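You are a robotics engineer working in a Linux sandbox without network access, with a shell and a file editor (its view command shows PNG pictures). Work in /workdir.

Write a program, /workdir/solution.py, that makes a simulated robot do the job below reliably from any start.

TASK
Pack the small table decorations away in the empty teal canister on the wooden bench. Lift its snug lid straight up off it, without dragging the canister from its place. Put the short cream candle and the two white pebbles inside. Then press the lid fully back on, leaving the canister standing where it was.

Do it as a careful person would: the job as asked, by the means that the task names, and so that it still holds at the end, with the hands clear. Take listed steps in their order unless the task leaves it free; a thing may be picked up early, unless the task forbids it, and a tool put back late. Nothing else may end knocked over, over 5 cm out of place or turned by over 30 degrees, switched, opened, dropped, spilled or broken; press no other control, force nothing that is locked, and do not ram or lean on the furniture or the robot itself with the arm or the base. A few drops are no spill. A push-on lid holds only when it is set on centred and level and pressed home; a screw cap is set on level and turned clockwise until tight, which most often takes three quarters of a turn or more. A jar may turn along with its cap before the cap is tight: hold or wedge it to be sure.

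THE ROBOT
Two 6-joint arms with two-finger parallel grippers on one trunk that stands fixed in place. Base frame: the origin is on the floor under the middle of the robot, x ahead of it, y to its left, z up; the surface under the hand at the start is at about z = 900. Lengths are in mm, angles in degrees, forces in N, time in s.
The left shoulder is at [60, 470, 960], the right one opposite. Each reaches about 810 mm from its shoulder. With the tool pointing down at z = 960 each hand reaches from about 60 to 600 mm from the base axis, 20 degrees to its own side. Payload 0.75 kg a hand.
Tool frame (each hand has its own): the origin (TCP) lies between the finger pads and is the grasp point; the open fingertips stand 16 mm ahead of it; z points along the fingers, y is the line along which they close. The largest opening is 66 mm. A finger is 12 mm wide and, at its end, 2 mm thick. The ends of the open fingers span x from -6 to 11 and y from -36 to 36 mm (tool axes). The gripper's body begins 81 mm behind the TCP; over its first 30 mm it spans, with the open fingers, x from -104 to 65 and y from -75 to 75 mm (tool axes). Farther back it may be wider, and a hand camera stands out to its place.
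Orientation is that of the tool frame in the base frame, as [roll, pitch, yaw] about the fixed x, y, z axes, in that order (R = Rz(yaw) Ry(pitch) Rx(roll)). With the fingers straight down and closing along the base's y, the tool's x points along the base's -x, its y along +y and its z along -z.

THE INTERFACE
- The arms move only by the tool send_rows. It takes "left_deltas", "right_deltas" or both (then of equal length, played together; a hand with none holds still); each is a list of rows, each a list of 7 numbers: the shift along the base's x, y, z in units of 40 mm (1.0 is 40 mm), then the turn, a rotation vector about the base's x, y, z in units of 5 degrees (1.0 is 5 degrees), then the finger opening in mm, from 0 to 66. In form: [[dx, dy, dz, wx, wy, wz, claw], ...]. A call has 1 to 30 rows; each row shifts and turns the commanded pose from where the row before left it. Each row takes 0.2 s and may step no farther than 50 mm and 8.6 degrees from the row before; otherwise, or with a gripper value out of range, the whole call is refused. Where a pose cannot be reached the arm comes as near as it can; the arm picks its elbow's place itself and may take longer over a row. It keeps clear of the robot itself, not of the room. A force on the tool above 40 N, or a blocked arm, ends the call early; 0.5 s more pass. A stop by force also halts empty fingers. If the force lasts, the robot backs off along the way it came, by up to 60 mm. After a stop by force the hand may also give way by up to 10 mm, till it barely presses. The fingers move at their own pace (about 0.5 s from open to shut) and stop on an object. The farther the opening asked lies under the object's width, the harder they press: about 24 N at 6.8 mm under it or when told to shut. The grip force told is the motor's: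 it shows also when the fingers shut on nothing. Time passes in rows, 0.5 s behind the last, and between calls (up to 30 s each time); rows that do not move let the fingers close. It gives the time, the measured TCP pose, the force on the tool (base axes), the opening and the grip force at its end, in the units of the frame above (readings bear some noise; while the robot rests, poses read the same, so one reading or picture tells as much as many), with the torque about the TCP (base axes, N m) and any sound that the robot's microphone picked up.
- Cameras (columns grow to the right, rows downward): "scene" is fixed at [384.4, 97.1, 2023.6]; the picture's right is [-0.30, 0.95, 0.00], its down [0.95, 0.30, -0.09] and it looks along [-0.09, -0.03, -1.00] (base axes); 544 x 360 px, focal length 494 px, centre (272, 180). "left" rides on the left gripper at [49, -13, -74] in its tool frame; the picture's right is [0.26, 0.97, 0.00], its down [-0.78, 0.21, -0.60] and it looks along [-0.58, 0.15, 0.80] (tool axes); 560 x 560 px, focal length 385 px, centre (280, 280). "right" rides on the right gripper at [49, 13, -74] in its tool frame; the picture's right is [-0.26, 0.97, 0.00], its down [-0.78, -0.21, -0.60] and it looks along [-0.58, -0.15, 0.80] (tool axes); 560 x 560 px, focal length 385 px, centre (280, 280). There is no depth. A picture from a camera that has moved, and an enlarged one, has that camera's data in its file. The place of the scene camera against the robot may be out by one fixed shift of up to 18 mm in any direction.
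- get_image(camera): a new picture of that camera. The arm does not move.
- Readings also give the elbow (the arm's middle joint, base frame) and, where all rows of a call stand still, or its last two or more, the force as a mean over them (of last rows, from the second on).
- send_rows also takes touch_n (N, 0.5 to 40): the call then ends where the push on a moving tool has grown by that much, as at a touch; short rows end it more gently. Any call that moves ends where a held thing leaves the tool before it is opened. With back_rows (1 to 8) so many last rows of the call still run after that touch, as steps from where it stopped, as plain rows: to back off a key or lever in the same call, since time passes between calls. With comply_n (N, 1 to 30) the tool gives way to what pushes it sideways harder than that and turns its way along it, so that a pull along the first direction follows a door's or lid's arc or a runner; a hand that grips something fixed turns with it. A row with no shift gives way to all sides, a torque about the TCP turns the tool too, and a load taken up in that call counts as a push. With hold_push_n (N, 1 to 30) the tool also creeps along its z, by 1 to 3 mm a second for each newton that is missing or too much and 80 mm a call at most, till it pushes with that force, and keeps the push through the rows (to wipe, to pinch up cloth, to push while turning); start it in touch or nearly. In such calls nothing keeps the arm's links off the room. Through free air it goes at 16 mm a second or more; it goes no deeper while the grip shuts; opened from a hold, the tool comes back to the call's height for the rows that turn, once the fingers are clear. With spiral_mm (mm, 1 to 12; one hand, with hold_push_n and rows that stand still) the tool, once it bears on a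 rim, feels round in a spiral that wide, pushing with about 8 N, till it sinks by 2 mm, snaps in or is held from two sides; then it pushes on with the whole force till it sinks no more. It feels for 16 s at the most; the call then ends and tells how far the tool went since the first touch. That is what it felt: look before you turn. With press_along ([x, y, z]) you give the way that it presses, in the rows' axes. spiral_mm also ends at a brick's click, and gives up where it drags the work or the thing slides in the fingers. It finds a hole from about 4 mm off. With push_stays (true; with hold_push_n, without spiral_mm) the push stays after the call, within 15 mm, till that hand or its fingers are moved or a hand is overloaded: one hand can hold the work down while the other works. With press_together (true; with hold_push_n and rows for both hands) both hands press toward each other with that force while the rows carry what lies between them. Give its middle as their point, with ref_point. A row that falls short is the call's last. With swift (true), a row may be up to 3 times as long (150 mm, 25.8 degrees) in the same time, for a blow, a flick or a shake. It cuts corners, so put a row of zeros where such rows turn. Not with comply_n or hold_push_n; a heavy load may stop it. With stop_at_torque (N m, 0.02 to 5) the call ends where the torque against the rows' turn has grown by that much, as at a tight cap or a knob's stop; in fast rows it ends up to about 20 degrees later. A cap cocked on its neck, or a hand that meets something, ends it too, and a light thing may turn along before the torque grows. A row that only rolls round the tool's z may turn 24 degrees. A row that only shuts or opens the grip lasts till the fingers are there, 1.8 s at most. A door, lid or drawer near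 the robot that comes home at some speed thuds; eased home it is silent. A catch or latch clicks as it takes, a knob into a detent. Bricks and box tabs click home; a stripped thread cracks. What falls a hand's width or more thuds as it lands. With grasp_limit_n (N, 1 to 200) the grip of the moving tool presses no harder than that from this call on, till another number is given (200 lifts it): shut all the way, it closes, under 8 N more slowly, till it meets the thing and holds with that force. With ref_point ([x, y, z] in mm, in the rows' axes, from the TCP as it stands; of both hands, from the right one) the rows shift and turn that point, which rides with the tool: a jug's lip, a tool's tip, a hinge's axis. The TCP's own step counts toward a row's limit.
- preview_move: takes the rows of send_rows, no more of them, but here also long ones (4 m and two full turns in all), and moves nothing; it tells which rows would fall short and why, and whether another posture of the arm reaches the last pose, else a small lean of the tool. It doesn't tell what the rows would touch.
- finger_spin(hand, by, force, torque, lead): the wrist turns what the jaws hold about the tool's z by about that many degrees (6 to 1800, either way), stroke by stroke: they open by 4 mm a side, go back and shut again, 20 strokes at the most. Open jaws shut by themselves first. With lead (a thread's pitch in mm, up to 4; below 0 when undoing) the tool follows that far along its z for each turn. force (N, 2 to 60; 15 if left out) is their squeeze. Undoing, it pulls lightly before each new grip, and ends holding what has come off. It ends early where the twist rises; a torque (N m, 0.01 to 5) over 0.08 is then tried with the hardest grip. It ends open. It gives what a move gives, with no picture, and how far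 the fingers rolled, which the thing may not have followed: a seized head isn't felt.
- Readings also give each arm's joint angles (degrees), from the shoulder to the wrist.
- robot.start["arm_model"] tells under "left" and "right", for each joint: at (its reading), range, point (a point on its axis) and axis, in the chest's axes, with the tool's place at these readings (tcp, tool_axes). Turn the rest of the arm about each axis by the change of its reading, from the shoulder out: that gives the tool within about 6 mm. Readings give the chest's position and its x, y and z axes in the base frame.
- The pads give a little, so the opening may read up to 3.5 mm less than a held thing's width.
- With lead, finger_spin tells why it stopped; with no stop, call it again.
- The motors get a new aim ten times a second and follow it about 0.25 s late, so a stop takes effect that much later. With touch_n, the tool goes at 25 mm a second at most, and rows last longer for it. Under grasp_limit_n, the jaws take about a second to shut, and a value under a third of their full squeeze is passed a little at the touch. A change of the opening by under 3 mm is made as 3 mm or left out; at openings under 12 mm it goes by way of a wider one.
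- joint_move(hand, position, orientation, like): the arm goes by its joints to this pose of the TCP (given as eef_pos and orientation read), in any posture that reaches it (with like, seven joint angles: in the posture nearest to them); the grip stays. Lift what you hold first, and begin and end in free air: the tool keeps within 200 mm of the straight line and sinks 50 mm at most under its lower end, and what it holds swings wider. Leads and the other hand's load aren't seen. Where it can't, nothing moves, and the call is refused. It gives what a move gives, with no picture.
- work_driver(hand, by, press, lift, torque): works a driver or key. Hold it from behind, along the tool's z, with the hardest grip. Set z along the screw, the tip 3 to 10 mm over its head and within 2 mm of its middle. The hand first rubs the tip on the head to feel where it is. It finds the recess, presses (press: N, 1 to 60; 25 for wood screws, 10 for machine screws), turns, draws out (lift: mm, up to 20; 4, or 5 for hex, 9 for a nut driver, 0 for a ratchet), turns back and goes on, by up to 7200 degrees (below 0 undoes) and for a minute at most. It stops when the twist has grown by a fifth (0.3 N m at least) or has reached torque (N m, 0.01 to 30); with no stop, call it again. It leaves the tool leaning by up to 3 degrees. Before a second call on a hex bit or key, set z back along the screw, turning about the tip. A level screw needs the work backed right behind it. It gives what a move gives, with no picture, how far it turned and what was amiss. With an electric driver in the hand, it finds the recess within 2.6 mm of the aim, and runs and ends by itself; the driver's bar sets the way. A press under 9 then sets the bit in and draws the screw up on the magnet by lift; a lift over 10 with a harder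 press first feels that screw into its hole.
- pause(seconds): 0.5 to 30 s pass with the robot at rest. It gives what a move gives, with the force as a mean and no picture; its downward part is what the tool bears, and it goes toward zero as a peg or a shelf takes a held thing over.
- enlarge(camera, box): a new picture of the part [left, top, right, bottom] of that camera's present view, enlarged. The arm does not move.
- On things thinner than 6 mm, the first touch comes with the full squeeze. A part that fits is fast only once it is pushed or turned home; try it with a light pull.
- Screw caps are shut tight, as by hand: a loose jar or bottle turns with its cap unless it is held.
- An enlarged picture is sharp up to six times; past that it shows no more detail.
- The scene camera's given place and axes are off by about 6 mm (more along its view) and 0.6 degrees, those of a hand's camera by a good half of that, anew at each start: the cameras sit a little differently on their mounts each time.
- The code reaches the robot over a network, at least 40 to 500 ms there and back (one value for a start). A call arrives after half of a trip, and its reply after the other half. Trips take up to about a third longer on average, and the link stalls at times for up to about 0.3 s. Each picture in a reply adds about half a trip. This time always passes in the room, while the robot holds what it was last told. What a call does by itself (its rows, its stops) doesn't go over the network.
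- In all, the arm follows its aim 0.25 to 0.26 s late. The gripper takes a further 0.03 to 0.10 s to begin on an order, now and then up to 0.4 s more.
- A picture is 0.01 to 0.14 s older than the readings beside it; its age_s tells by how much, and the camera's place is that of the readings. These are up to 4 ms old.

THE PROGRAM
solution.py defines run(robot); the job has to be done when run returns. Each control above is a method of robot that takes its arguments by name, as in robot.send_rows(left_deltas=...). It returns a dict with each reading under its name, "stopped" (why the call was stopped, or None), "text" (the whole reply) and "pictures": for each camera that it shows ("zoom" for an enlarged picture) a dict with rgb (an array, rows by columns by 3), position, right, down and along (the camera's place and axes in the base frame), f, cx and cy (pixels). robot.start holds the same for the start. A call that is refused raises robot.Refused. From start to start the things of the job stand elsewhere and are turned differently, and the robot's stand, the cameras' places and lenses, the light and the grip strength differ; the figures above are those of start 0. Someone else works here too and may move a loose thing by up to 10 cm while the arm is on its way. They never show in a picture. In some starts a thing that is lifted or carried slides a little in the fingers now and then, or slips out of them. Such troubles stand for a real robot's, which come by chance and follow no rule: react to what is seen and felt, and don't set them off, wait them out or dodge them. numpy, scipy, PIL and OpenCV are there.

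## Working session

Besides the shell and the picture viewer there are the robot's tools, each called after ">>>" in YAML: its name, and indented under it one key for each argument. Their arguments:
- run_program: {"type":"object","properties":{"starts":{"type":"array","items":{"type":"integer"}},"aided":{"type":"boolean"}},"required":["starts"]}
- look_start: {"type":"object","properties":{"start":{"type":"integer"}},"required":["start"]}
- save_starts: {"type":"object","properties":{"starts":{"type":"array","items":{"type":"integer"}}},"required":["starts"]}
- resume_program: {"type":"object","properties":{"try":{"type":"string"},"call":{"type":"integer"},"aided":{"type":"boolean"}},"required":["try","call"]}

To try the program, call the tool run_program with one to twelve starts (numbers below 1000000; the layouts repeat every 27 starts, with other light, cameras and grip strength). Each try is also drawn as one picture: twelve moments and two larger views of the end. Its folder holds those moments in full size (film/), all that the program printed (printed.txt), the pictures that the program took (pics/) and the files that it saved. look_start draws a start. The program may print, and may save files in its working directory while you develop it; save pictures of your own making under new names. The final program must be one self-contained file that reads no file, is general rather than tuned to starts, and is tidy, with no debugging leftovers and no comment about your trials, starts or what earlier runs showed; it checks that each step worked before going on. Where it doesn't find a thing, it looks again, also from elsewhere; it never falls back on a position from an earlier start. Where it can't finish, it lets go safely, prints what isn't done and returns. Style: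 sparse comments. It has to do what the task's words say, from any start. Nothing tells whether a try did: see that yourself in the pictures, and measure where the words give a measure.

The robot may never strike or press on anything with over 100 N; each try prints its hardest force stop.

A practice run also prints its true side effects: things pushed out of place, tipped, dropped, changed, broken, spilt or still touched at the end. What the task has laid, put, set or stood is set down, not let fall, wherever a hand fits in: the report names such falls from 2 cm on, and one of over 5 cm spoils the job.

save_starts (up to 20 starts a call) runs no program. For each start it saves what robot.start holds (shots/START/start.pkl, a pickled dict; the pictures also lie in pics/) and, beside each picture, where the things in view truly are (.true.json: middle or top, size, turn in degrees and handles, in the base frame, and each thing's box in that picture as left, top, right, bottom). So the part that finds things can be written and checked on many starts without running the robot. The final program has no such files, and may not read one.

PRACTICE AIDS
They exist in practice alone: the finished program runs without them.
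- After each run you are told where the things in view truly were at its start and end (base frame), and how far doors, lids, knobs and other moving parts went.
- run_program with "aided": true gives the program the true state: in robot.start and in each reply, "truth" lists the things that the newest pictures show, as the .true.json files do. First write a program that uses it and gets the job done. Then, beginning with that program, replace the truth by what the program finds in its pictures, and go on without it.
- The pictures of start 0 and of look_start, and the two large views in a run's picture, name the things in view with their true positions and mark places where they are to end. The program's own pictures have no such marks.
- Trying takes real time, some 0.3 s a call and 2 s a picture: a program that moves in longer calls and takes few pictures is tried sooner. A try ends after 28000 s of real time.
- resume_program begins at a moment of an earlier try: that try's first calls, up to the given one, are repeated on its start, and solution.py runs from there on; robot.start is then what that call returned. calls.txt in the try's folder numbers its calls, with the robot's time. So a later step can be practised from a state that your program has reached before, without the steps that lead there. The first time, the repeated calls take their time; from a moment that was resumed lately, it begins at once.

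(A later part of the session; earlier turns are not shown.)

```bash
cd /workdir; ls; wc -l src/*.py dev/*.py; cat dev/mk.sh; cat src/0_head.py src/1_view.py src/2_shapes.py
```

```text
dev
pics
runs
shots
solution.py
src
start0
   57 src/0_head.py
  128 src/1_view.py
  167 src/2_shapes.py
  294 src/3_arm.py
   51 src/4_scene.py
  146 src/5_plan.py
  281 src/6_job.py
   14 dev/a10.py
   15 dev/a3.py
   17 dev/a4.py
   45 dev/a5.py
    6 dev/a6.py
   18 dev/a7.py
   27 dev/a8.py
   20 dev/a9.py
   10 dev/cat.py
    6 dev/core.py
   75 dev/dbg.py
   17 dev/e1.py
   19 dev/e10.py
   18 dev/e11.py
   25 dev/e2.py
   18 dev/e3.py
   15 dev/e4.py
   49 dev/e5.py
   15 dev/e6.py
   29 dev/e7.py
   16 dev/e8.py
   14 dev/e9.py
   80 dev/lib0.py
   10 dev/mont.py
   13 dev/t1.py
   35 dev/t2.py
    6 dev/t3.py
   17 dev/tab.py
 1773 total
#!/bin/sh
cd /workdir; if [ "$1" = final ]; then cat src/*.py > solution.py; else cat src/*.py dev/dbg.py > solution.py; fi; python3 -c "import ast;ast.parse(open('solution.py').read())"; wc -l solution.py
"""Pack the candle and the two pebbles into the teal canister and press its lid back on.

The scene camera gives a map of the bench's grain. Each hand picture is matched to that map, which tells
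where the hand truly is. All places below are in the map's frame, in mm and degrees.
"""
from dataclasses import dataclass, field, replace
from itertools import product

import cv2
import numpy as np
from scipy.ndimage import gaussian_filter1d, median_filter
from scipy.optimize import least_squares
from scipy.spatial.transform import Rotation

BENCH_Z = 900.0
UP = np.array([0.0, 0.0, 1.0])


class Setback(Exception):
    """A step did not go as meant."""


def norm(v):
    return float(np.linalg.norm(v))


def about(axis, degrees):
    return Rotation.from_euler(axis, degrees, degrees=True).as_matrix()


def turn(vector):
    return Rotation.from_rotvec(vector, degrees=True).as_matrix()


def rotvec(matrix):
    return Rotation.from_matrix(matrix).as_rotvec(degrees=True)


def heading(degrees):
    return np.array([np.cos(np.radians(degrees)), np.sin(np.radians(degrees)), 0.0])


def bearing(v):
    return np.degrees(np.arctan2(v[..., 1], v[..., 0]))


def slant(v):
    """Angle of unit vectors to the vertical, up or down."""
    return np.degrees(np.arccos(np.minimum(abs(v[..., 2]), 1)))


def at_height(p, z):
    return np.array([p[0], p[1], z], float)


def apart(a, b):
    return np.hypot(a[..., 0] - b[..., 0], a[..., 1] - b[..., 1])

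class View:
    """A picture and its camera's pose; pixel (0, 0) is the middle of the first pixel."""

    def __init__(self, picture, position=None, axes=None):
        self.picture = picture
        self.rgb = np.ascontiguousarray(picture["rgb"])
        self.f = picture["f"]
        self.middle = np.array([picture["cx"], picture["cy"]]) - 0.5
        self.position = np.array(picture["position"] if position is None else position, float)
        self.axes = np.array([picture[k] for k in ("right", "down", "along")]).T if axes is None else axes
        self.clear = np.ones(self.rgb.shape[:2], np.uint8)

    def moved(self, position, axes=None):
        return View(self.picture, position, self.axes if axes is None else axes)

    def project(self, points):
        d = (np.asarray(points, float) - self.position) @ self.axes
        return self.middle + self.f * d[..., :2] / np.maximum(d[..., 2:], 1e-3)

    def sees(self, points, margin=0):
        uv = self.project(points)
        return np.all((uv >= margin) & (uv <= np.array(self.rgb.shape[1::-1]) - 1 - margin), axis=-1)

    def rays(self, uv):
        xy = (np.asarray(uv, float) - self.middle) / self.f
        return np.concatenate([xy, np.ones_like(xy[..., :1])], -1) @ self.axes.T

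    def on_level(self, uv, z):
        d = self.rays(uv)
        return self.position + d * (z - self.position[2]) / np.minimum(d[..., 2:], -1e-3)

    def hide(self, points):
        """Marks the part of the picture that a convex solid covers."""
        uv = np.clip(self.project(points), -3000, 3000).astype(np.int32)
        cv2.fillConvexPoly(self.clear, cv2.convexHull(uv), 0)


def sample(image, uv):
    uv = np.clip(uv, -9, 2000).astype(np.float32)
    return cv2.remap(image, uv[..., 0], uv[..., 1], cv2.INTER_LINEAR)


def disc(radius):
    return cv2.getStructuringElement(cv2.MORPH_ELLIPSE, (2 * radius + 1, 2 * radius + 1))


def opened(mask, radius):
    return cv2.morphologyEx(mask.astype(np.uint8), cv2.MORPH_OPEN, disc(radius))


def closed(mask, radius):
    return cv2.morphologyEx(mask.astype(np.uint8), cv2.MORPH_CLOSE, disc(radius))


def is_wood(rgb):
    r, g, b = np.moveaxis(rgb.astype(np.float32), -1, 0)
    return (r > g) & (g > 0.97 * b) & (r > 85) & (g > 0.6 * r)


class Bench:
    """The bench's grain from above, a pixel to the millimetre."""

    CORNER, SHAPE = np.array([200, -640]), (500, 1240)

    def __init__(self, views):
        x, y = np.indices(self.SHAPE) + self.CORNER[:, None, None]
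        self.points = np.stack([x, y, np.full(self.SHAPE, BENCH_Z)], -1)
        self.grain = np.zeros(self.SHAPE, np.float32)
        for view in views:
            inside = view.sees(self.points, 6)
            self.grain[inside] = self.grain_of(self.plan(view))[0][inside]

    def plan(self, view):
        pixels_per_mm = view.f / max(view.position[2] - BENCH_Z, 50)
        rgb = cv2.GaussianBlur(view.rgb, (0, 0), 0.3 * pixels_per_mm) if pixels_per_mm > 1.5 else view.rgb
        return sample(rgb, view.project(self.points))

    @staticmethod
    def grain_of(rgb):
        wood = cv2.erode(closed(is_wood(cv2.GaussianBlur(rgb, (0, 0), 1)), 2), disc(2)).astype(np.float32)
        level = np.log(rgb[..., :2].sum(-1, dtype=np.float32) + 10) * wood
        fine, coarse = (cv2.GaussianBlur(level, (0, 0), s) / (cv2.GaussianBlur(wood, (0, 0), s) + 1e-4) for s in (1, 4))
        return np.clip(fine - coarse, -0.08, 0.08) * wood, wood

    def matches(self, view, reach, half=15):
        """Pairs of places: where the view puts a patch of grain, and where the map has it."""
        grain, wood = self.grain_of(self.plan(view))
        usable = cv2.blur(wood, (2 * half + 1, 2 * half + 1)) > 0.88
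        usable &= np.linalg.norm(self.points - view.position, axis=-1) < 3 * (view.position[2] - BENCH_Z)
        usable[:half] = usable[-half:] = usable[:, :half] = usable[:, -half:] = False
        stride = int(np.clip(np.sqrt(usable.sum() / 450), 5, 16))
        pairs = []
        for i, j in np.argwhere(usable[::stride, ::stride]) * stride:
            a, b = max(i - half - reach, 0), max(j - half - reach, 0)
            score = cv2.matchTemplate(self.grain[a:i + half + reach + 1, b:j + half + reach + 1],
                                      grain[i - half:i + half + 1, j - half:j + half + 1], cv2.TM_CCOEFF_NORMED)
            k, m = np.unravel_index(score.argmax(), score.shape)
            if score[k, m] < 0.45 or not (0 < k < score.shape[0] - 1 and 0 < m < score.shape[1] - 1):
                continue
            before, after = score[[k - 1, k], [m, m - 1]], score[[k + 1, k], [m, m + 1]]
            sharpness = 2 * score[k, m] - before - after
            if sharpness.min() > 0.02:
                pairs.append([(i, j), (a + k + half, b + m + half) + (after - before) / (2 * sharpness)])
        return np.array(pairs, float).reshape(-1, 2, 2) + self.CORNER

    def locate(self, view, pivot, reach):
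        """Corrects a hand camera's pose. Gives it with the information matrix of a shift and turn about pivot."""
        for search, slack in ((reach, 2.5), (7, 1.2), (3, 0.8)):
            pairs = self.matches(view, search)
            if len(pairs) < 20:
                return None
            good = cv2.findHomography(pairs[:, 0].copy(), pairs[:, 1].copy(), cv2.RANSAC, slack, maxIters=4000)[1]
            pairs = pairs[good.ravel() > 0]
            if len(pairs) < 20 or np.linalg.eigvalsh(np.cov(pairs[:, 1].T))[0] < 12 ** 2:
                return None
            uv = view.project(np.c_[pairs[:, 0], np.full(len(pairs), BENCH_Z)])

            def nudged(x):
                return view.moved(pivot + x[:3] + turn(x[3:]) @ (view.position - pivot), turn(x[3:]) @ view.axes)

            fit = least_squares(lambda x: np.r_[(nudged(x).on_level(uv, BENCH_Z)[:, :2] - pairs[:, 1]).ravel(), x / 50],
                                np.zeros(6), loss="soft_l1", f_scale=0.5)
            view, pivot = nudged(fit.x), pivot + fit.x[:3]
        if np.sqrt(np.mean(fit.fun ** 2)) > 0.6 or len(pairs) < 0.5 * len(good):
            return None
        return view, fit.jac.T @ fit.jac * 60 / len(pairs)



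def revolved(profile, sides):
    return np.array([r * heading(a) + h * UP for r, h in profile for a in np.arange(sides) * 360 / sides])


def cool(rgb):
    return rgb @ [-1.0, 0.5, 0.5]


def warm(rgb):
    return -cool(rgb)


def pale(rgb):
    return rgb @ [-1.3, 1.0, 1.0] - 3 * np.maximum(rgb @ [-1.0, 1.0, 0.0], 0)


CAN_HEIGHT, LID_SEAT, KNOB_HEIGHT = 135.0, 121.0, 39.0
CAN = revolved([(53, 0), (53, CAN_HEIGHT)], 48)

# Each kind as convex solids, with the tone that is higher on the solid than round it.
SHAPES = {
    "canister": [(CAN, cool)],
    "lid": [(revolved([(56, 0), (56, 15.5), (54, 18.5), (35, 23), (7, 26)], 48), cool),
            (revolved([(6, 33), (11, 37.5), (11, 40.5), (7.5, 44)], 24), warm)],
    "candle": [(revolved([(22, -30), (22, 29), (20.5, 30)], 32), pale)],
    "pebble": [(revolved([heading(a)[:2] for a in range(-80, 81, 20)], 20) * [19, 13.5, 10.5], pale)],
}


@dataclass(eq=False)
class Thing:
    """A thing's pose. p is the middle of a decoration, the canister's foot or the lid's lower edge."""

    kind: str
    p: np.ndarray
    axes: np.ndarray = field(default_factory=lambda: np.eye(3))
    size: np.ndarray = field(default_factory=lambda: np.ones(3))
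    on_canister: bool = False
    match: float = 0.0

    def shapes(self):
        return [(CAN - UP * LID_SEAT, cool)] * self.on_canister + SHAPES[self.kind]

    def solids(self):
        return [self.p + (points * self.size) @ self.axes.T for points, _ in self.shapes()]

    def points(self):
        return np.vstack(self.solids())

    def lying(self):
        return slant(self.axes[:, 2]) > 55

    def grip_point(self):
        """The place that the fingertips pass by GRIP_DEPTH."""
        height = KNOB_HEIGHT if self.kind == "lid" else 22 if self.kind == "candle" and not self.lying() else 0
        return self.p + UP * height

    def become(self, other):
        vars(self).update(vars(other))


def silhouette(view, points):
    """Corners of a convex solid's outline, the lengths of its sides and their outward normals."""
    uv = view.project(points)
    corners = uv[cv2.convexHull(uv.astype(np.float32), returnPoints=False)[:, 0]]
    sides = np.roll(corners, -1, 0) - corners
    lengths = np.linalg.norm(sides, axis=1) + 1e-9
    return corners, lengths, sides[:, ::-1] * [1, -1] / lengths[:, None]


def beyond(view, points, uv):
    corners, _, outward = silhouette(view, points)
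    return (uv @ outward.T - (corners * outward).sum(1)).max(1)


def outlines(view, thing):
    """For each solid: pixels along its outline, save where another of its tone hides it, their normals, its tone."""
    solids, tones = thing.solids(), [tone for _, tone in thing.shapes()]
    for solid, tone in zip(solids, tones):
        corners, lengths, outward = silhouette(view, solid)
        way = np.linspace(0, lengths.sum(), 30 if tone is warm else 100, endpoint=False)
        side = np.searchsorted(np.cumsum(lengths), way)
        uv = corners[side] + (way - (np.cumsum(lengths) - lengths)[side])[:, None] * outward[side, ::-1] * [-1, 1]
        shown = np.all([beyond(view, other, uv) > -0.01 for other, its in zip(solids, tones) if its is tone], axis=0)
        yield uv, outward[side], tone, shown


def edges_near(view, uv, outward, tone, shown, reach):
    """The strongest fall in tone within reach (pixels) of each visible point of an outline, and its height."""
    blur = max(1.0, reach / 8)
    offsets = np.arange(-reach - 3 * blur, reach + 3 * blur, 0.5)
    lines = uv[:, None] + offsets[:, None] * outward[:, None]
    clear = cv2.erode(sample(view.clear, lines), np.ones((1, int(12 * blur) | 1)))
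    fall = -gaussian_filter1d(tone(sample(view.rgb, lines)), 2 * blur, order=1) * 5 * blur * clear
    best = (fall * np.maximum(1 - 0.5 * (offsets / reach) ** 2, 0)).argmax(1)
    near = abs(np.arange(len(offsets)) - best[:, None]) <= 3 * blur
    height = (fall * near).max(1)
    peak = (np.maximum(fall - 0.6 * height[:, None], 0) + 1e-9) * near
    shown = shown & (clear[:, len(offsets) // 2] > 0)
    return (uv + (peak @ offsets / peak.sum(1))[:, None] * outward)[shown], height[shown]


def fit(view, thing, reach, rise=0.0, tilt=0.0):
    """The thing, moved so that its outline lies on the picture's edges; match is the share of it that does.

    reach and rise (mm) and tilt (degrees) tell how far its place, height and axis may be off.
    """
    pebble = thing.kind == "pebble"
    play = np.array([reach, reach, rise, tilt, tilt, 90 * (pebble or thing.lying()), 0.04 * pebble, 0.07 * pebble])
    free = play > 0

    def moved(x):
        change = np.zeros(8)
        change[free] = 2.5 * np.tanh(x / 2.5) * play[free]
        return replace(thing, p=thing.p + change[:3], axes=turn(change[3:6]) @ thing.axes, size=1 + np.r_[change[6:], 0])

    def misses(x):
        return np.concatenate([beyond(view, solid, uv) for solid, (uv, _) in zip(moved(x).solids(), edges)])

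    def residuals(x):
        miss = misses(x) * 6 / span
        return np.r_[np.sign(miss) * np.sqrt(np.log1p(miss ** 2)) * np.minimum(falls / usual, 1), 0.7 * x]

    scale = view.f / norm(thing.solids()[-1].mean(0) - view.position)
    slack = max(0.9, 1.1 * scale)
    x = np.zeros(free.sum())
    for span in np.geomspace(max(reach * scale, 3 * slack), 2.5 * slack, 4):
        edges = [edges_near(view, *outline, span) for outline in outlines(view, moved(x))]
        falls = np.concatenate([fall for _, fall in edges])
        if np.sum(falls > 15) < 15:
            return replace(thing, match=0.0)
        usual = max(np.percentile(falls, 70), 15)
        x = least_squares(residuals, x, max_nfev=15).x
    on_edge = (abs(misses(x)) < slack) & (falls > max(15, 0.2 * usual))
    return replace(moved(x), match=on_edge.sum() / max(len(falls), 50))


def blobs(view, tone, height, smallest, largest):
    """Places over the bench where something of that tone and of a radius between these stands out."""
    x, y = np.mgrid[220:700:3, -600:600:3]
    points = np.stack([x, y, np.full(x.shape, BENCH_Z + height)], -1)
    uv = view.project(points)
    level = np.where(sample(view.clear, uv), tone(sample(view.rgb, uv)), -80).astype(np.float32)
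    level = cv2.morphologyEx(level, cv2.MORPH_CLOSE, disc(smallest // 6))
    small, large = (cv2.morphologyEx(level, cv2.MORPH_OPEN, disc(r // 3)) for r in (smallest, largest))
    blob = cv2.GaussianBlur(small - large, (0, 0), smallest / 3)
    peaks = (blob == cv2.dilate(blob, disc(2 * smallest // 3))) & (blob > 15)
    return points[peaks][np.argsort(-blob[peaks])[:6]]


def spot(view, kind):
    """Things of a kind that may be in a picture, the likeliest first."""
    if kind == "canister":
        guesses = [Thing(kind, at_height(p, BENCH_Z)) for p in blobs(view, cool, 100, 33, 90)]
    elif kind == "lid":
        guesses = [Thing(kind, at_height(p, BENCH_Z + base), on_canister=base > 0)
                   for base, height in ((LID_SEAT, 100), (0, 12)) for p in blobs(view, cool, height, 33, 90)]
    elif kind == "candle":
        poses = [(30, np.eye(3))] + [(22, about("ZY", [yaw, 90])) for yaw in (0, 60, 120)]
        guesses = [Thing(kind, p, axes) for height, axes in poses for p in blobs(view, pale, height, 15, 36)]
    else:
        guesses = [Thing(kind, p) for p in blobs(view, pale, 10.5, 8, 36)]
    found = [fit(view, guess, 30, rise=6) if kind in ("canister", "lid") else fit(view, guess, 14) for guess in guesses]
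    found.sort(key=lambda thing: -thing.match)
    return [a for k, a in enumerate(found) if a.match > 0.45 and all(apart(a.p, b.p) > 20 for b in found[:k])]
```

```bash
cd /workdir; cat src/3_arm.py src/4_scene.py
```

```text
SHOULDER = {"left": np.array([60.0, 470.0, 960.0]), "right": np.array([60.0, -470.0, 960.0])}
PARKED = np.array([240.0, 0.0, 200.0])
UPPER_ARM, FOREARM, HAND, ELBOW_BEND = 305.85, 300.0, 199.7, 11.23
WRIST_TO_TOOL = np.array([[0.0, 0, 1], [0, 1, 0], [-1, 0, 0]])
STRETCH = 585.0
# For each joint: the play that friction gives it, its sag, and the tool's travel for one degree.
PLAY = np.array([0.16, 0.88, 0.48, 0.12, 0.3, 0.12])
SAG = np.array([0.0, -0.3, -0.5, 0.0, 0.1, 0.0])
LEVER = np.radians([500.0, 500, 350, 200, 200, 60])
OPEN = 66.0
FINGERTIP = np.array([2.65, 0.0, 17.3])
GRIP_DEPTH = 6.7


def forward(side, q):
    axes = about("z", q[0])
    p = SHOULDER[side] + axes @ about("y", q[1] + ELBOW_BEND)[:, 2] * UPPER_ARM
    axes = axes @ about("y", q[1] + q[2] - 90)
    p = p + axes[:, 0] * FOREARM
    axes = axes @ about("XYX", q[3:])
    return p + axes[:, 0] * HAND, axes @ WRIST_TO_TOOL


def inverse(side, p, axes):
    wrist = p - axes[:, 2] * HAND - SHOULDER[side]
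    d = np.clip(norm(wrist), 50, UPPER_ARM + FOREARM - 3)
    rise = np.degrees(np.arctan2(wrist[2], np.hypot(*wrist[:2])))
    upper = rise + np.degrees(np.arccos((UPPER_ARM ** 2 + d * d - FOREARM ** 2) / (2 * UPPER_ARM * d)))
    fore = rise - np.degrees(np.arccos((FOREARM ** 2 + d * d - UPPER_ARM ** 2) / (2 * FOREARM * d)))
    rest = Rotation.from_matrix(about("ZY", [bearing(wrist), -fore]).T @ axes @ WRIST_TO_TOOL.T)
    shoulder = 90 - upper - ELBOW_BEND
    return np.r_[bearing(wrist), shoulder, 90 - fore - shoulder, rest.as_euler("XYX", degrees=True)]


def tool_axes(toward, lean=0.0):
    """Fingers down, then leaned so that they point toward that bearing; they close across it."""
    return about("ZY", np.stack(np.broadcast_arrays(toward, -lean), -1)) @ np.diag([-1.0, 1, -1])


def tool_bearing(axes):
    return bearing(np.cross(axes[:, 1], UP))


def finger_points(width):
    """Points on the edges of each finger, in the tool's frame."""
    return np.array([[(FINGERTIP[0] * (1 - s / 64) + x * (4.7 + 0.35 * s), y * (width / 2 + thick), FINGERTIP[2] - s)
                      for s in range(0, 65, 4) for x in (-1, 1) for thick in (0, min(2.5 + 0.47 * s, 28))]
                     for y in (-1, 1)])


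def box_points(*spans):
    return np.array(list(product(*(np.linspace(a, b, (b - a) // 26 + 2) for a, b in spans))))


# The fingers' rail, the two camera housings and the motor of the right hand, in its frame; the left mirrors it.
HAND_BODY = np.vstack([box_points((-20, 20), (-75, 75), (-105, -70)), box_points((40, 65), (-4, 30), (-97, -72)),
                       box_points((-104, -55), (-21, 21), (-140, -95)), box_points((-35, 35), (-35, 35), (-235, -105))])
UNDER_WRIST = box_points((-130, 0), (-25, 25), (-50, -50))


def fingertip_corners(rgb, side):
    """Pixels of the four inner corners of the open fingertips."""
    value = cv2.GaussianBlur(rgb.max(-1).astype(np.float32), (0, 0), 0.7)
    dark = opened(cv2.resize(value[:, ::-1] if side == "left" else value, None, fx=3, fy=3) < 105, 4)
    corners = []
    for (left, top, right, bottom), ways in (((80, 180, 230, 330), ((0.2, -1), (1, -0.15))),
                                             ((345, 120, 490, 265), ((-0.65, -0.75), (-1, 0.25)))):
        found = cv2.findContours(dark[3 * top:3 * bottom, 3 * left:3 * right], cv2.RETR_EXTERNAL, cv2.CHAIN_APPROX_NONE)[0]
        if not found:
            return None
        points = (max(found, key=cv2.contourArea)[:, 0] + 0.5) / 3 - 0.5 + (left, top)
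        corners += [points[points @ way > (points @ way).max() - 0.3].mean(0) for way in ways]
    return np.array(corners) * [-1, 1] + [rgb.shape[1] - 1, 0] if side == "left" else np.array(corners)


class Calibration:
    """How an arm's true pose differs from its readings, as learnt from its pictures."""

    def __init__(self, side):
        self.side, self.sightings = side, 0
        self.information, self.evidence, self.error = np.eye(23), np.zeros(23), np.zeros(23)
        self.shoulder = SHOULDER[side]

    def modes(self, p, axes):
        """Shifts and turns of the tool from joint offsets, sag, the map's own error and the tool's mounting."""
        q = inverse(self.side, p, axes)
        p, axes = forward(self.side, q)
        nudged = [forward(self.side, q + d) for d in 0.01 * np.eye(6)]
        joints = 100 * np.array([np.r_[a - p, rotvec(b @ axes.T)] for a, b in nudged]).T
        eye, zero, arm = np.eye(3), np.zeros((3, 3)), p - [400, 0, BENCH_Z]
        return np.hstack([2 * joints, joints[:, 1:5] * joints[2, 1:5] / 5, np.vstack([15 * eye, zero]),
                          0.7 * np.vstack([np.radians(np.cross(eye, arm).T), eye]), np.r_[0.01 * arm, 0, 0, 0][:, None],
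                          np.vstack([4 * axes, zero]), np.vstack([zero, 2 * axes])])

    def true_pose(self, p, axes):
        off = self.modes(p, axes) @ self.error
        return p + off[:3], turn(off[3:]) @ axes

    def as_read(self, p, axes):
        read = p, axes
        for _ in range(3):
            off = self.modes(*read) @ self.error
            read = p - off[:3], turn(-off[3:]) @ axes
        return read

    def add(self, read, true, information):
        off = np.r_[true[0] - read[0], rotvec(true[1] @ read[1].T)]
        weight = np.linalg.inv(np.linalg.inv(information) + np.diag([0.4, 0.4, 0.4, 0.1, 0.1, 0.1]) ** 2)
        modes = self.modes(*read)
        self.information += modes.T @ weight @ modes
        self.evidence += modes.T @ weight @ off
        self.error = np.linalg.solve(self.information, self.evidence)
        self.sightings += 1
        inward = -55 * np.sign(SHOULDER[self.side][1])
        p, axes = SHOULDER[self.side] + 580 * heading(inward), tool_axes(inward, 15)
        true_p, true_axes = self.true_pose(p, axes)
        self.shoulder = SHOULDER[self.side] + true_p - p - (true_axes - axes)[:, 2] * HAND


class Arm:
    """One arm with its camera. p and axes are the tool's true pose; load is what the fingers hold."""

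    def __init__(self, robot, side):
        self.robot, self.side, self.bench = robot, side, None
        self.inward = 1 if side == "right" else -1
        self.calibration = Calibration(side)
        self.grip, self.slack, self.strain = OPEN, np.zeros(6), np.zeros(6)
        self.load = self.hold = self.plumb = None
        self.heard = ""
        self.read(robot.start)
        view = View(robot.start["pictures"][side])
        self.camera_axes = self.axes.T @ view.axes
        self.camera_place, self.camera_places = self.axes.T @ (view.position - self.p), []

    def read(self, reply):
        self.reading = np.array(reply[self.side + "_eef_pos"], float), about("xyz", reply[self.side + "_orientation"])
        self.q = inverse(self.side, *self.reading)
        self.width = reply[self.side + "_grip_width"]
        self.push = reply[self.side + "_force"][2]
        self.heard += "".join(line for line in reply["text"].splitlines() if line.startswith("heard"))
        self.update()

    def update(self):
        self.p, self.axes = self.calibration.true_pose(*self.reading)
        if self.load:
            self.load.become(self.carried(self.p, self.axes))

    def carried(self, p, axes):
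        return replace(self.hold, p=p + axes @ self.hold.p, axes=axes @ self.hold.axes)

    def note_hold(self, thing):
        self.hold = replace(thing, p=self.axes.T @ (thing.p - self.p), axes=self.axes.T @ thing.axes)
        self.update()

    def levelled(self, toward):
        """Axes of the tool, facing that bearing, with which the load is as level as it stood."""
        axes = Rotation.align_vectors(UP, self.load.axes @ self.plumb)[0].as_matrix() @ self.axes
        return about("z", toward - tool_bearing(axes)) @ axes

    def standing(self, site, axes):
        """Where the tool is when, with these axes, its load stands on the bench at site."""
        lowest = (axes[..., 2, :] @ self.hold.points().T).min(-1, keepdims=True)
        return (site - axes @ self.hold.p) * [1, 1, 0] + UP * (BENCH_Z - lowest)

    def posed(self, view):
        view = view.moved(self.p + self.axes @ self.camera_place, self.axes @ self.camera_axes)
        for finger in finger_points(self.width - 2):
            view.hide(self.p + finger @ self.axes.T)
        return view

    def look(self):
        """Takes a picture and learns from it where the camera sits and where the hand is."""
        view = View(self.robot.get_image(camera=self.side)["pictures"][self.side])
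        self.measure_camera(view)
        sightings = self.calibration.sightings
        found = self.bench.locate(self.posed(view), self.p, 25 if sightings > 1 else 75)
        if found:
            axes = found[0].axes @ self.camera_axes.T
            p = found[0].position - axes @ self.camera_place
            if sightings < 4 or norm(p - self.p) < 15:
                self.calibration.add(self.reading, (p, axes), found[1])
                self.update()
        return self.posed(view)

    def measure_camera(self, view):
        """Finds the camera's place on the hand from the open fingertips."""
        seen = fingertip_corners(view.rgb, self.side) if self.width > OPEN - 1 else None
        if seen is None:
            return
        half = self.inward * self.width / 2
        corners = [(x, y, 16.0) for y in (-half, half) for x in (7.4, -2.1)]
        best = least_squares(lambda x: (view.moved(x, self.camera_axes).project(corners) - seen).ravel(), self.camera_place)
        if abs(best.fun).max() < 3.5:
            self.camera_places.append(best.x)
            self.camera_place = np.median(self.camera_places, axis=0)

    def facing(self, p):
        return bearing(p - self.calibration.shoulder)

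    def reaches(self, p, axes):
        return np.linalg.norm(p - axes[..., 2] * HAND - self.calibration.shoulder, axis=-1) <= STRETCH

    def backed(self, p, axes, distance=0.0):
        """The pose that looks at p from so far back, leaned as much as the arm needs to get there."""
        leaned = turn(np.arange(0, 60, 0.5)[:, None] * heading(self.facing(p) - 90)) @ axes
        places = p + leaned @ [0.3, 0, -0.95] * distance
        first = self.reaches(places, leaned).argmax()
        return places[first], leaned[first]

    def body(self, p, axes, width):
        """Points on the hand, its load and the wrist, for one pose or for many."""
        own = np.vstack([HAND_BODY * [1, self.inward, 1], *finger_points(width)] + ([self.hold.points()] if self.load else []))
        wrist = (p - axes[..., 2] * HAND)[..., None, :]
        under = wrist + UNDER_WRIST @ about("z", self.facing(wrist.reshape(-1, 3).mean(0))).T
        return np.concatenate([p[..., None, :] + own @ axes.swapaxes(-1, -2), under], -2)

    def line(self, start, end, step=18.0):
        """Poses from one to the other; the wrist turns the way that keeps it off its stop."""
        shift, spin = end[0] - start[0], rotvec(end[1] @ start[1].T)
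        rolls = [inverse(self.side, start[0] + shift * k, turn(spin * k) @ start[1])[5] for k in (0, 0.5, 1)]
        if abs(np.diff(rolls)).max() > 180:
            spin *= 1 - 360 / norm(spin)
        count = int(np.ceil(max(norm(shift) / step, norm(spin) / 5, 1)))
        return [(start[0] + shift * k, turn(spin * k) @ start[1]) for k in np.arange(1, count + 1) / count]

    def drive(self, aims, rest=0):
        """Sends rows that take the joints' aim from the first of these through the others."""
        poses, rows = [forward(self.side, aim) for aim in aims], []
        for (a, a_axes), (b, b_axes) in zip(poses, poses[1:]):
            shift, spin = b - a, rotvec(b_axes @ a_axes.T)
            count = int(max(norm(shift) / 45, norm(spin) / 8.3)) + 1
            rows += [np.r_[shift / 40 / count, spin / 5 / count, self.grip].tolist()] * count
        rows += [[0.0] * 6 + [self.grip]] * rest
        for k in range(0, len(rows), 30):
            reply = self.robot.send_rows(**{self.side + "_deltas": rows[k:k + 30]})
            self.read(reply)
            if reply["stopped"]:
                self.slack, self.strain = np.zeros(6), np.zeros(6)
                break
        else:
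            lead = aims[-1] - SAG - self.q
            self.slack = np.clip(lead, -PLAY, PLAY)
            self.strain += lead - self.slack
        if self.load and self.width < 8:
            kind, self.load = self.load.kind, None
            raise Setback(f"the {kind} slipped out of the fingers")
        if reply["stopped"]:
            raise Setback(f"the {self.side} arm was stopped: {reply['stopped']}")

    def follow(self, path, fine=False):
        """Runs through true poses; each joint's aim leads by its play."""
        q, slack = self.q, self.slack
        aims = [q + SAG + slack]
        for pose in path:
            goal = inverse(self.side, *self.calibration.as_read(*pose))
            moving, lead = abs(goal - q) * LEVER > 0.25, np.sign(goal - q) * PLAY
            slack = np.where(moving, lead + fine * 0.15 * (slack - lead), slack)
            q = np.where(moving, goal, q)
            aims.append(q + SAG + slack)
        self.drive(aims)

    def move(self, p, axes, step=18.0, within=None):
        self.follow(self.line((self.p, self.axes), (p, axes), step))
        for _ in range(5 if within else 0):
            if norm(self.p - p) > within:
                self.follow([(p, axes)], fine=True)

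    def lower(self, p, axes, step=6.0, firmness=11.0):
        """Goes down to p bit by bit; tells whether it got there without meeting something."""
        pushes, self.strain = [], np.zeros(6)
        for pose in self.line((self.p, self.axes), (p, axes), step) + [(p, axes)] * 2:
            if self.p[2] < p[2] + 0.8:
                break
            self.follow([pose])
            pushes.append(self.push)
            if self.push > np.median(pushes[:3]) + firmness and self.p[2] > pose[0][2] + 1.5:
                self.relax()
                return False
        return True

    def relax(self):
        """Takes back the push that has built up against something."""
        self.drive([self.q + SAG + self.slack + self.strain, self.q + SAG])
        self.strain = np.zeros(6)

    def set_grip(self, width):
        self.grip = float(min(width, OPEN))
        self.drive([self.q + SAG + self.slack], rest=3)

    def release(self, width):
        self.load = None
        self.set_grip(width)


class Overhead:
    """The scene camera."""

    def __init__(self, robot):
        self.robot, self.shift = robot, np.zeros(3)
        self.whole = View(robot.start["pictures"]["scene"])

    def placed(self, picture):
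        return View(picture, picture["position"] + self.shift)

    def look(self):
        self.whole = self.placed(self.robot.get_image(camera="scene")["pictures"]["scene"])
        return self.whole

    def enlarged(self, middle, times):
        size = np.array(self.whole.rgb.shape[1::-1])
        box = np.round(size / times)
        corner = np.clip(np.round(middle - box / 2), 0, size - box)
        reply = self.robot.enlarge(camera="scene", box=[int(v) for v in np.r_[corner, corner + box]])
        return self.placed(reply["pictures"]["zoom"])

    def close_up(self, thing):
        uv = self.whole.project(thing.points())
        times = self.whole.rgb.shape[0] / (np.ptp(uv, axis=0).max() + 30)
        return self.enlarged((uv.min(0) + uv.max(0)) / 2, np.clip(times, 1, 6))

    def set_height(self):
        """Corrects the camera's height by how large the lid looks on the shut canister."""
        for lid in spot(self.look(), "lid")[:1]:
            lid = fit(self.close_up(lid), lid, 8, rise=25)
            off = BENCH_Z + LID_SEAT - lid.p[2]
            if lid.match > 0.5 and abs(off) < 45:
                self.shift[2] = off
                self.whole = self.placed(self.whole.picture)

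    def tiles(self, times=2.7):
        """Enlarged pictures that show all of the bench that the hands work on."""
        points = np.array(list(product(range(270, 640, 20), range(-480, 460, 20), [BENCH_Z])))
        uv = self.whole.project(points[self.whole.sees(points)])
        size = np.array(self.whole.rgb.shape[1::-1])
        box = size / times
        middles = np.array(list(product(*np.linspace(box / 2, size - box / 2, 21).T)))
        shown = np.all(abs(np.clip(uv, 6, size - 7) - middles[:, None]) < box / 2 - 4, axis=-1)
        views = []
        while shown.sum(1).max() > 0.01 * len(uv):
            best = shown.sum(1).argmax()
            views.append(self.enlarged(middles[best], times))
            shown &= ~shown[best]
        return views
```

```bash
cd /workdir; cat src/5_plan.py
```

```text
CLUTTER_HEIGHT = 45.0


@dataclass
class Choice:
    cost: float
    p: np.ndarray
    axes: np.ndarray


def cheapest(costs, places, axes, surcharge, batch=16):
    """The pose of least cost; the surcharge on poses is worked out only as long as they can still win."""
    best, order = Choice(np.inf, places[0], axes[0]), np.argsort(costs)
    for some in np.split(order, range(batch, len(order), batch)):
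        if costs[some[0]] >= best.cost:
            break
        for cost, k in zip(costs[some] + surcharge(places[some], axes[some]), some):
            if cost < best.cost:
                best = Choice(cost, places[k], axes[k])
    return best


def grid(*values):
    return np.array(list(product(*values)), float).T


def shortfall(gap, wanted):
    return np.maximum(wanted - gap, 0) ** 2


def gap_to(points, thing, hollow=False):
    """The least distance from each set of points to an upright cylinder round the thing, or to its wall."""
    own = thing.points()
    side = apart(points, thing.p) - apart(own, thing.p).max()
    if hollow:
        side = abs(side + 1) - 1
    over = points[..., 2] - own[:, 2].max()
    return np.where((side > 0) & (over > 0), np.hypot(side, over), np.maximum(side, over)).min(-1)


def clear_strip(view, things):
    """The x of the bench's front edge and of the clutter at its back, either side of the things."""
    view = view.moved(view.position)
    for thing in things:
        view.hide(thing.points())
    x, y = np.mgrid[200:700:2, -300:300:4]
    uv = view.project(np.stack([x, y, np.full(x.shape, BENCH_Z)], -1))
    seen = cv2.erode(sample(view.clear, uv), disc(2)) > 0
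    red, green, _ = np.moveaxis(np.log(cv2.medianBlur(sample(view.rgb, uv), 5) + 5.0), -1, 0)
    middle = np.median([thing.p[0] for thing in things])
    light, hue = (level - np.median(level[seen & (abs(x - middle) < 30)]) for level in (red, green - red))
    wood = seen & (light > -0.22) & (hue > -0.08) & (hue < 0.1)
    rows = x[median_filter(wood.sum(1) / (seen.sum(1) + 5), 15) < 0.6, 0]
    return rows[rows < middle].max(initial=200), rows[rows > middle].min(initial=700) - 20


class Planner:
    """Chooses grasps, places and ways that keep the hands clear of the things and of the clutter."""

    def __init__(self, view, things):
        self.overhead, self.things = view, things
        self.front, self.back = clear_strip(view, things)

    def gap(self, points, ignored):
        return np.min([gap_to(points, thing) for thing in self.things if thing is not ignored], axis=0)

    def clutter_gap(self, points):
        return np.maximum(self.back - points[..., 0], points[..., 2] - BENCH_Z - CLUTTER_HEIGHT).min(-1)

    def crowding(self, arm, p, axes, width, ignored):
        """The cost of what is near the hand in these poses and on its way to them."""
        points = arm.body(p, axes, width)
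        points = np.concatenate([points - back * axes[:, None, :, 2] for back in (0, 25, 50)], 1)
        gap = self.gap(points, ignored)
        return np.where(gap < 3, np.inf, shortfall(gap, 16) / 15 + np.maximum(5 - self.clutter_gap(points), 0) / 5)

    def grasp(self, arm, thing, lean, least=-15.0, like=None):
        """The best way to take a thing, with the hand leaning by about lean and turned much as in like."""
        swings, leans = grid(range(-90, 91, 10), np.arange(least, 47.5, 5))
        axes = tool_axes(arm.facing(thing.p) + swings, leans)
        p = thing.grip_point() - axes @ (FINGERTIP - UP * GRIP_DEPTH)
        spans = np.ptp(thing.solids()[-1] @ axes[..., 1].T, axis=0)
        costs = (leans - lean) ** 2 / 100 + (swings / 70) ** 2 + (spans - spans.min()) / 2.5
        if like is not None:
            costs += 0.7 * (np.linalg.norm(rotvec(axes @ like.T), axis=1) > 9)
        costs[~arm.reaches(p + UP * (28 if thing.kind == "lid" else 5), axes) | (spans > OPEN - 10)] = np.inf
        return cheapest(costs, p, axes, lambda p, axes: self.crowding(arm, p, axes, min(spans.min() + 26, OPEN), thing))

    def place(self, arm, near, worth):
        """Where and how to set the load down, within sight from above. worth gives the cost of leaving it so."""
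        x, y, swings = grid(range(-200, 201, 20), range(-200, 201, 20), range(-60, 61, 20))
        sites = at_height(near, BENCH_Z) + np.c_[x, y, 0 * x]
        level = arm.carried(np.zeros(3), arm.levelled(0))
        radius = apart(level.points(), level.p).max()
        axes = turn((arm.facing(sites) + swings)[:, None] * UP) @ arm.levelled(0)
        p = arm.standing(sites, axes)
        room = np.minimum(sites[:, 0] - self.front, self.back - sites[:, 0]) - radius
        costs = (swings / 70) ** 2 + shortfall(room, 60) / 600 + np.hypot(x, y) / 200 + 3 * ~self.overhead.sees(sites, 35)
        costs[(room < 12) | (self.gap(sites[:, None], arm.load) < radius + 22) | ~arm.reaches(p + UP * 10, axes)] = np.inf

        def surcharge(p, axes):
            crowding = self.crowding(arm, p, axes, min(arm.width + 18, OPEN), arm.load)
            return [cost + worth(arm.carried(*pose)) if cost < np.inf else cost for cost, *pose in zip(crowding, p, axes)]

        return cheapest(costs, p, axes, surcharge)

    def way_in(self, arm, canister, candle):
        """The deepest pose in which the fingers can let go: the candle to one side, a pebble away from it."""
        facing = arm.facing(canister.p)
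        swings, leans, depths, shifts = grid(range(-90, 91, 15), range(0, 37, 4), range(24, 66, 2), range(-3, 16, 3))
        axes = tool_axes(facing + swings, leans)
        mouth = canister.p + UP * CAN_HEIGHT + np.cross(axes[..., 1], UP) * shifts[:, None]
        p = mouth + axes[..., 2] * (depths - FINGERTIP[2])[:, None]
        middles = p + axes @ arm.hold.p
        costs = (middles[:, 2] - BENCH_Z) / 8 + (swings / 90) ** 2
        if arm.load.kind == "candle":
            costs += slant(axes @ arm.hold.axes @ arm.plumb) ** 2 / 25 - abs((middles - canister.p) @ heading(facing + 90)) / 5
        elif candle:
            costs += shortfall(apart(middles, candle.p), 44) / 80
        costs[~arm.reaches(p, axes)] = np.inf

        def touching(p, axes):
            return np.where(gap_to(arm.body(p, axes, arm.width + 7), canister, hollow=True) > 2, 0, np.inf)

        return cheapest(costs, p, axes, touching, 200)

    def route(self, arm, p, axes):
        """The lowest way to a pose that keeps clear."""
        def gaps(poses):
            points = arm.body(*map(np.array, zip(*poses)), max(arm.width, arm.grip))
            return np.minimum(self.gap(points, arm.load), self.clutter_gap(points))

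        start, end = (arm.p, arm.axes), arm.backed(p, axes)
        wanted, best = min(22, gaps([start, end]).min() - 2), (-np.inf, None)
        for lift in (None, 0, 30, 60, 90, 120, 150, 180):
            over = [] if lift is None else [(at_height(q, max(arm.p[2], p[2]) + lift), a) for q, a in (start, end)]
            stops = [start, *over, end]
            path = [arm.backed(*pose) for a, b in zip(stops, stops[1:]) for pose in arm.line(a, b)]
            best = max(best, (gaps(path).min(), path), key=lambda way: way[0])
            if best[0] >= wanted:
                break
        if best[0] < min(wanted, 3):
            raise Setback("there is no clear way for the hand")
        return best[1]
```

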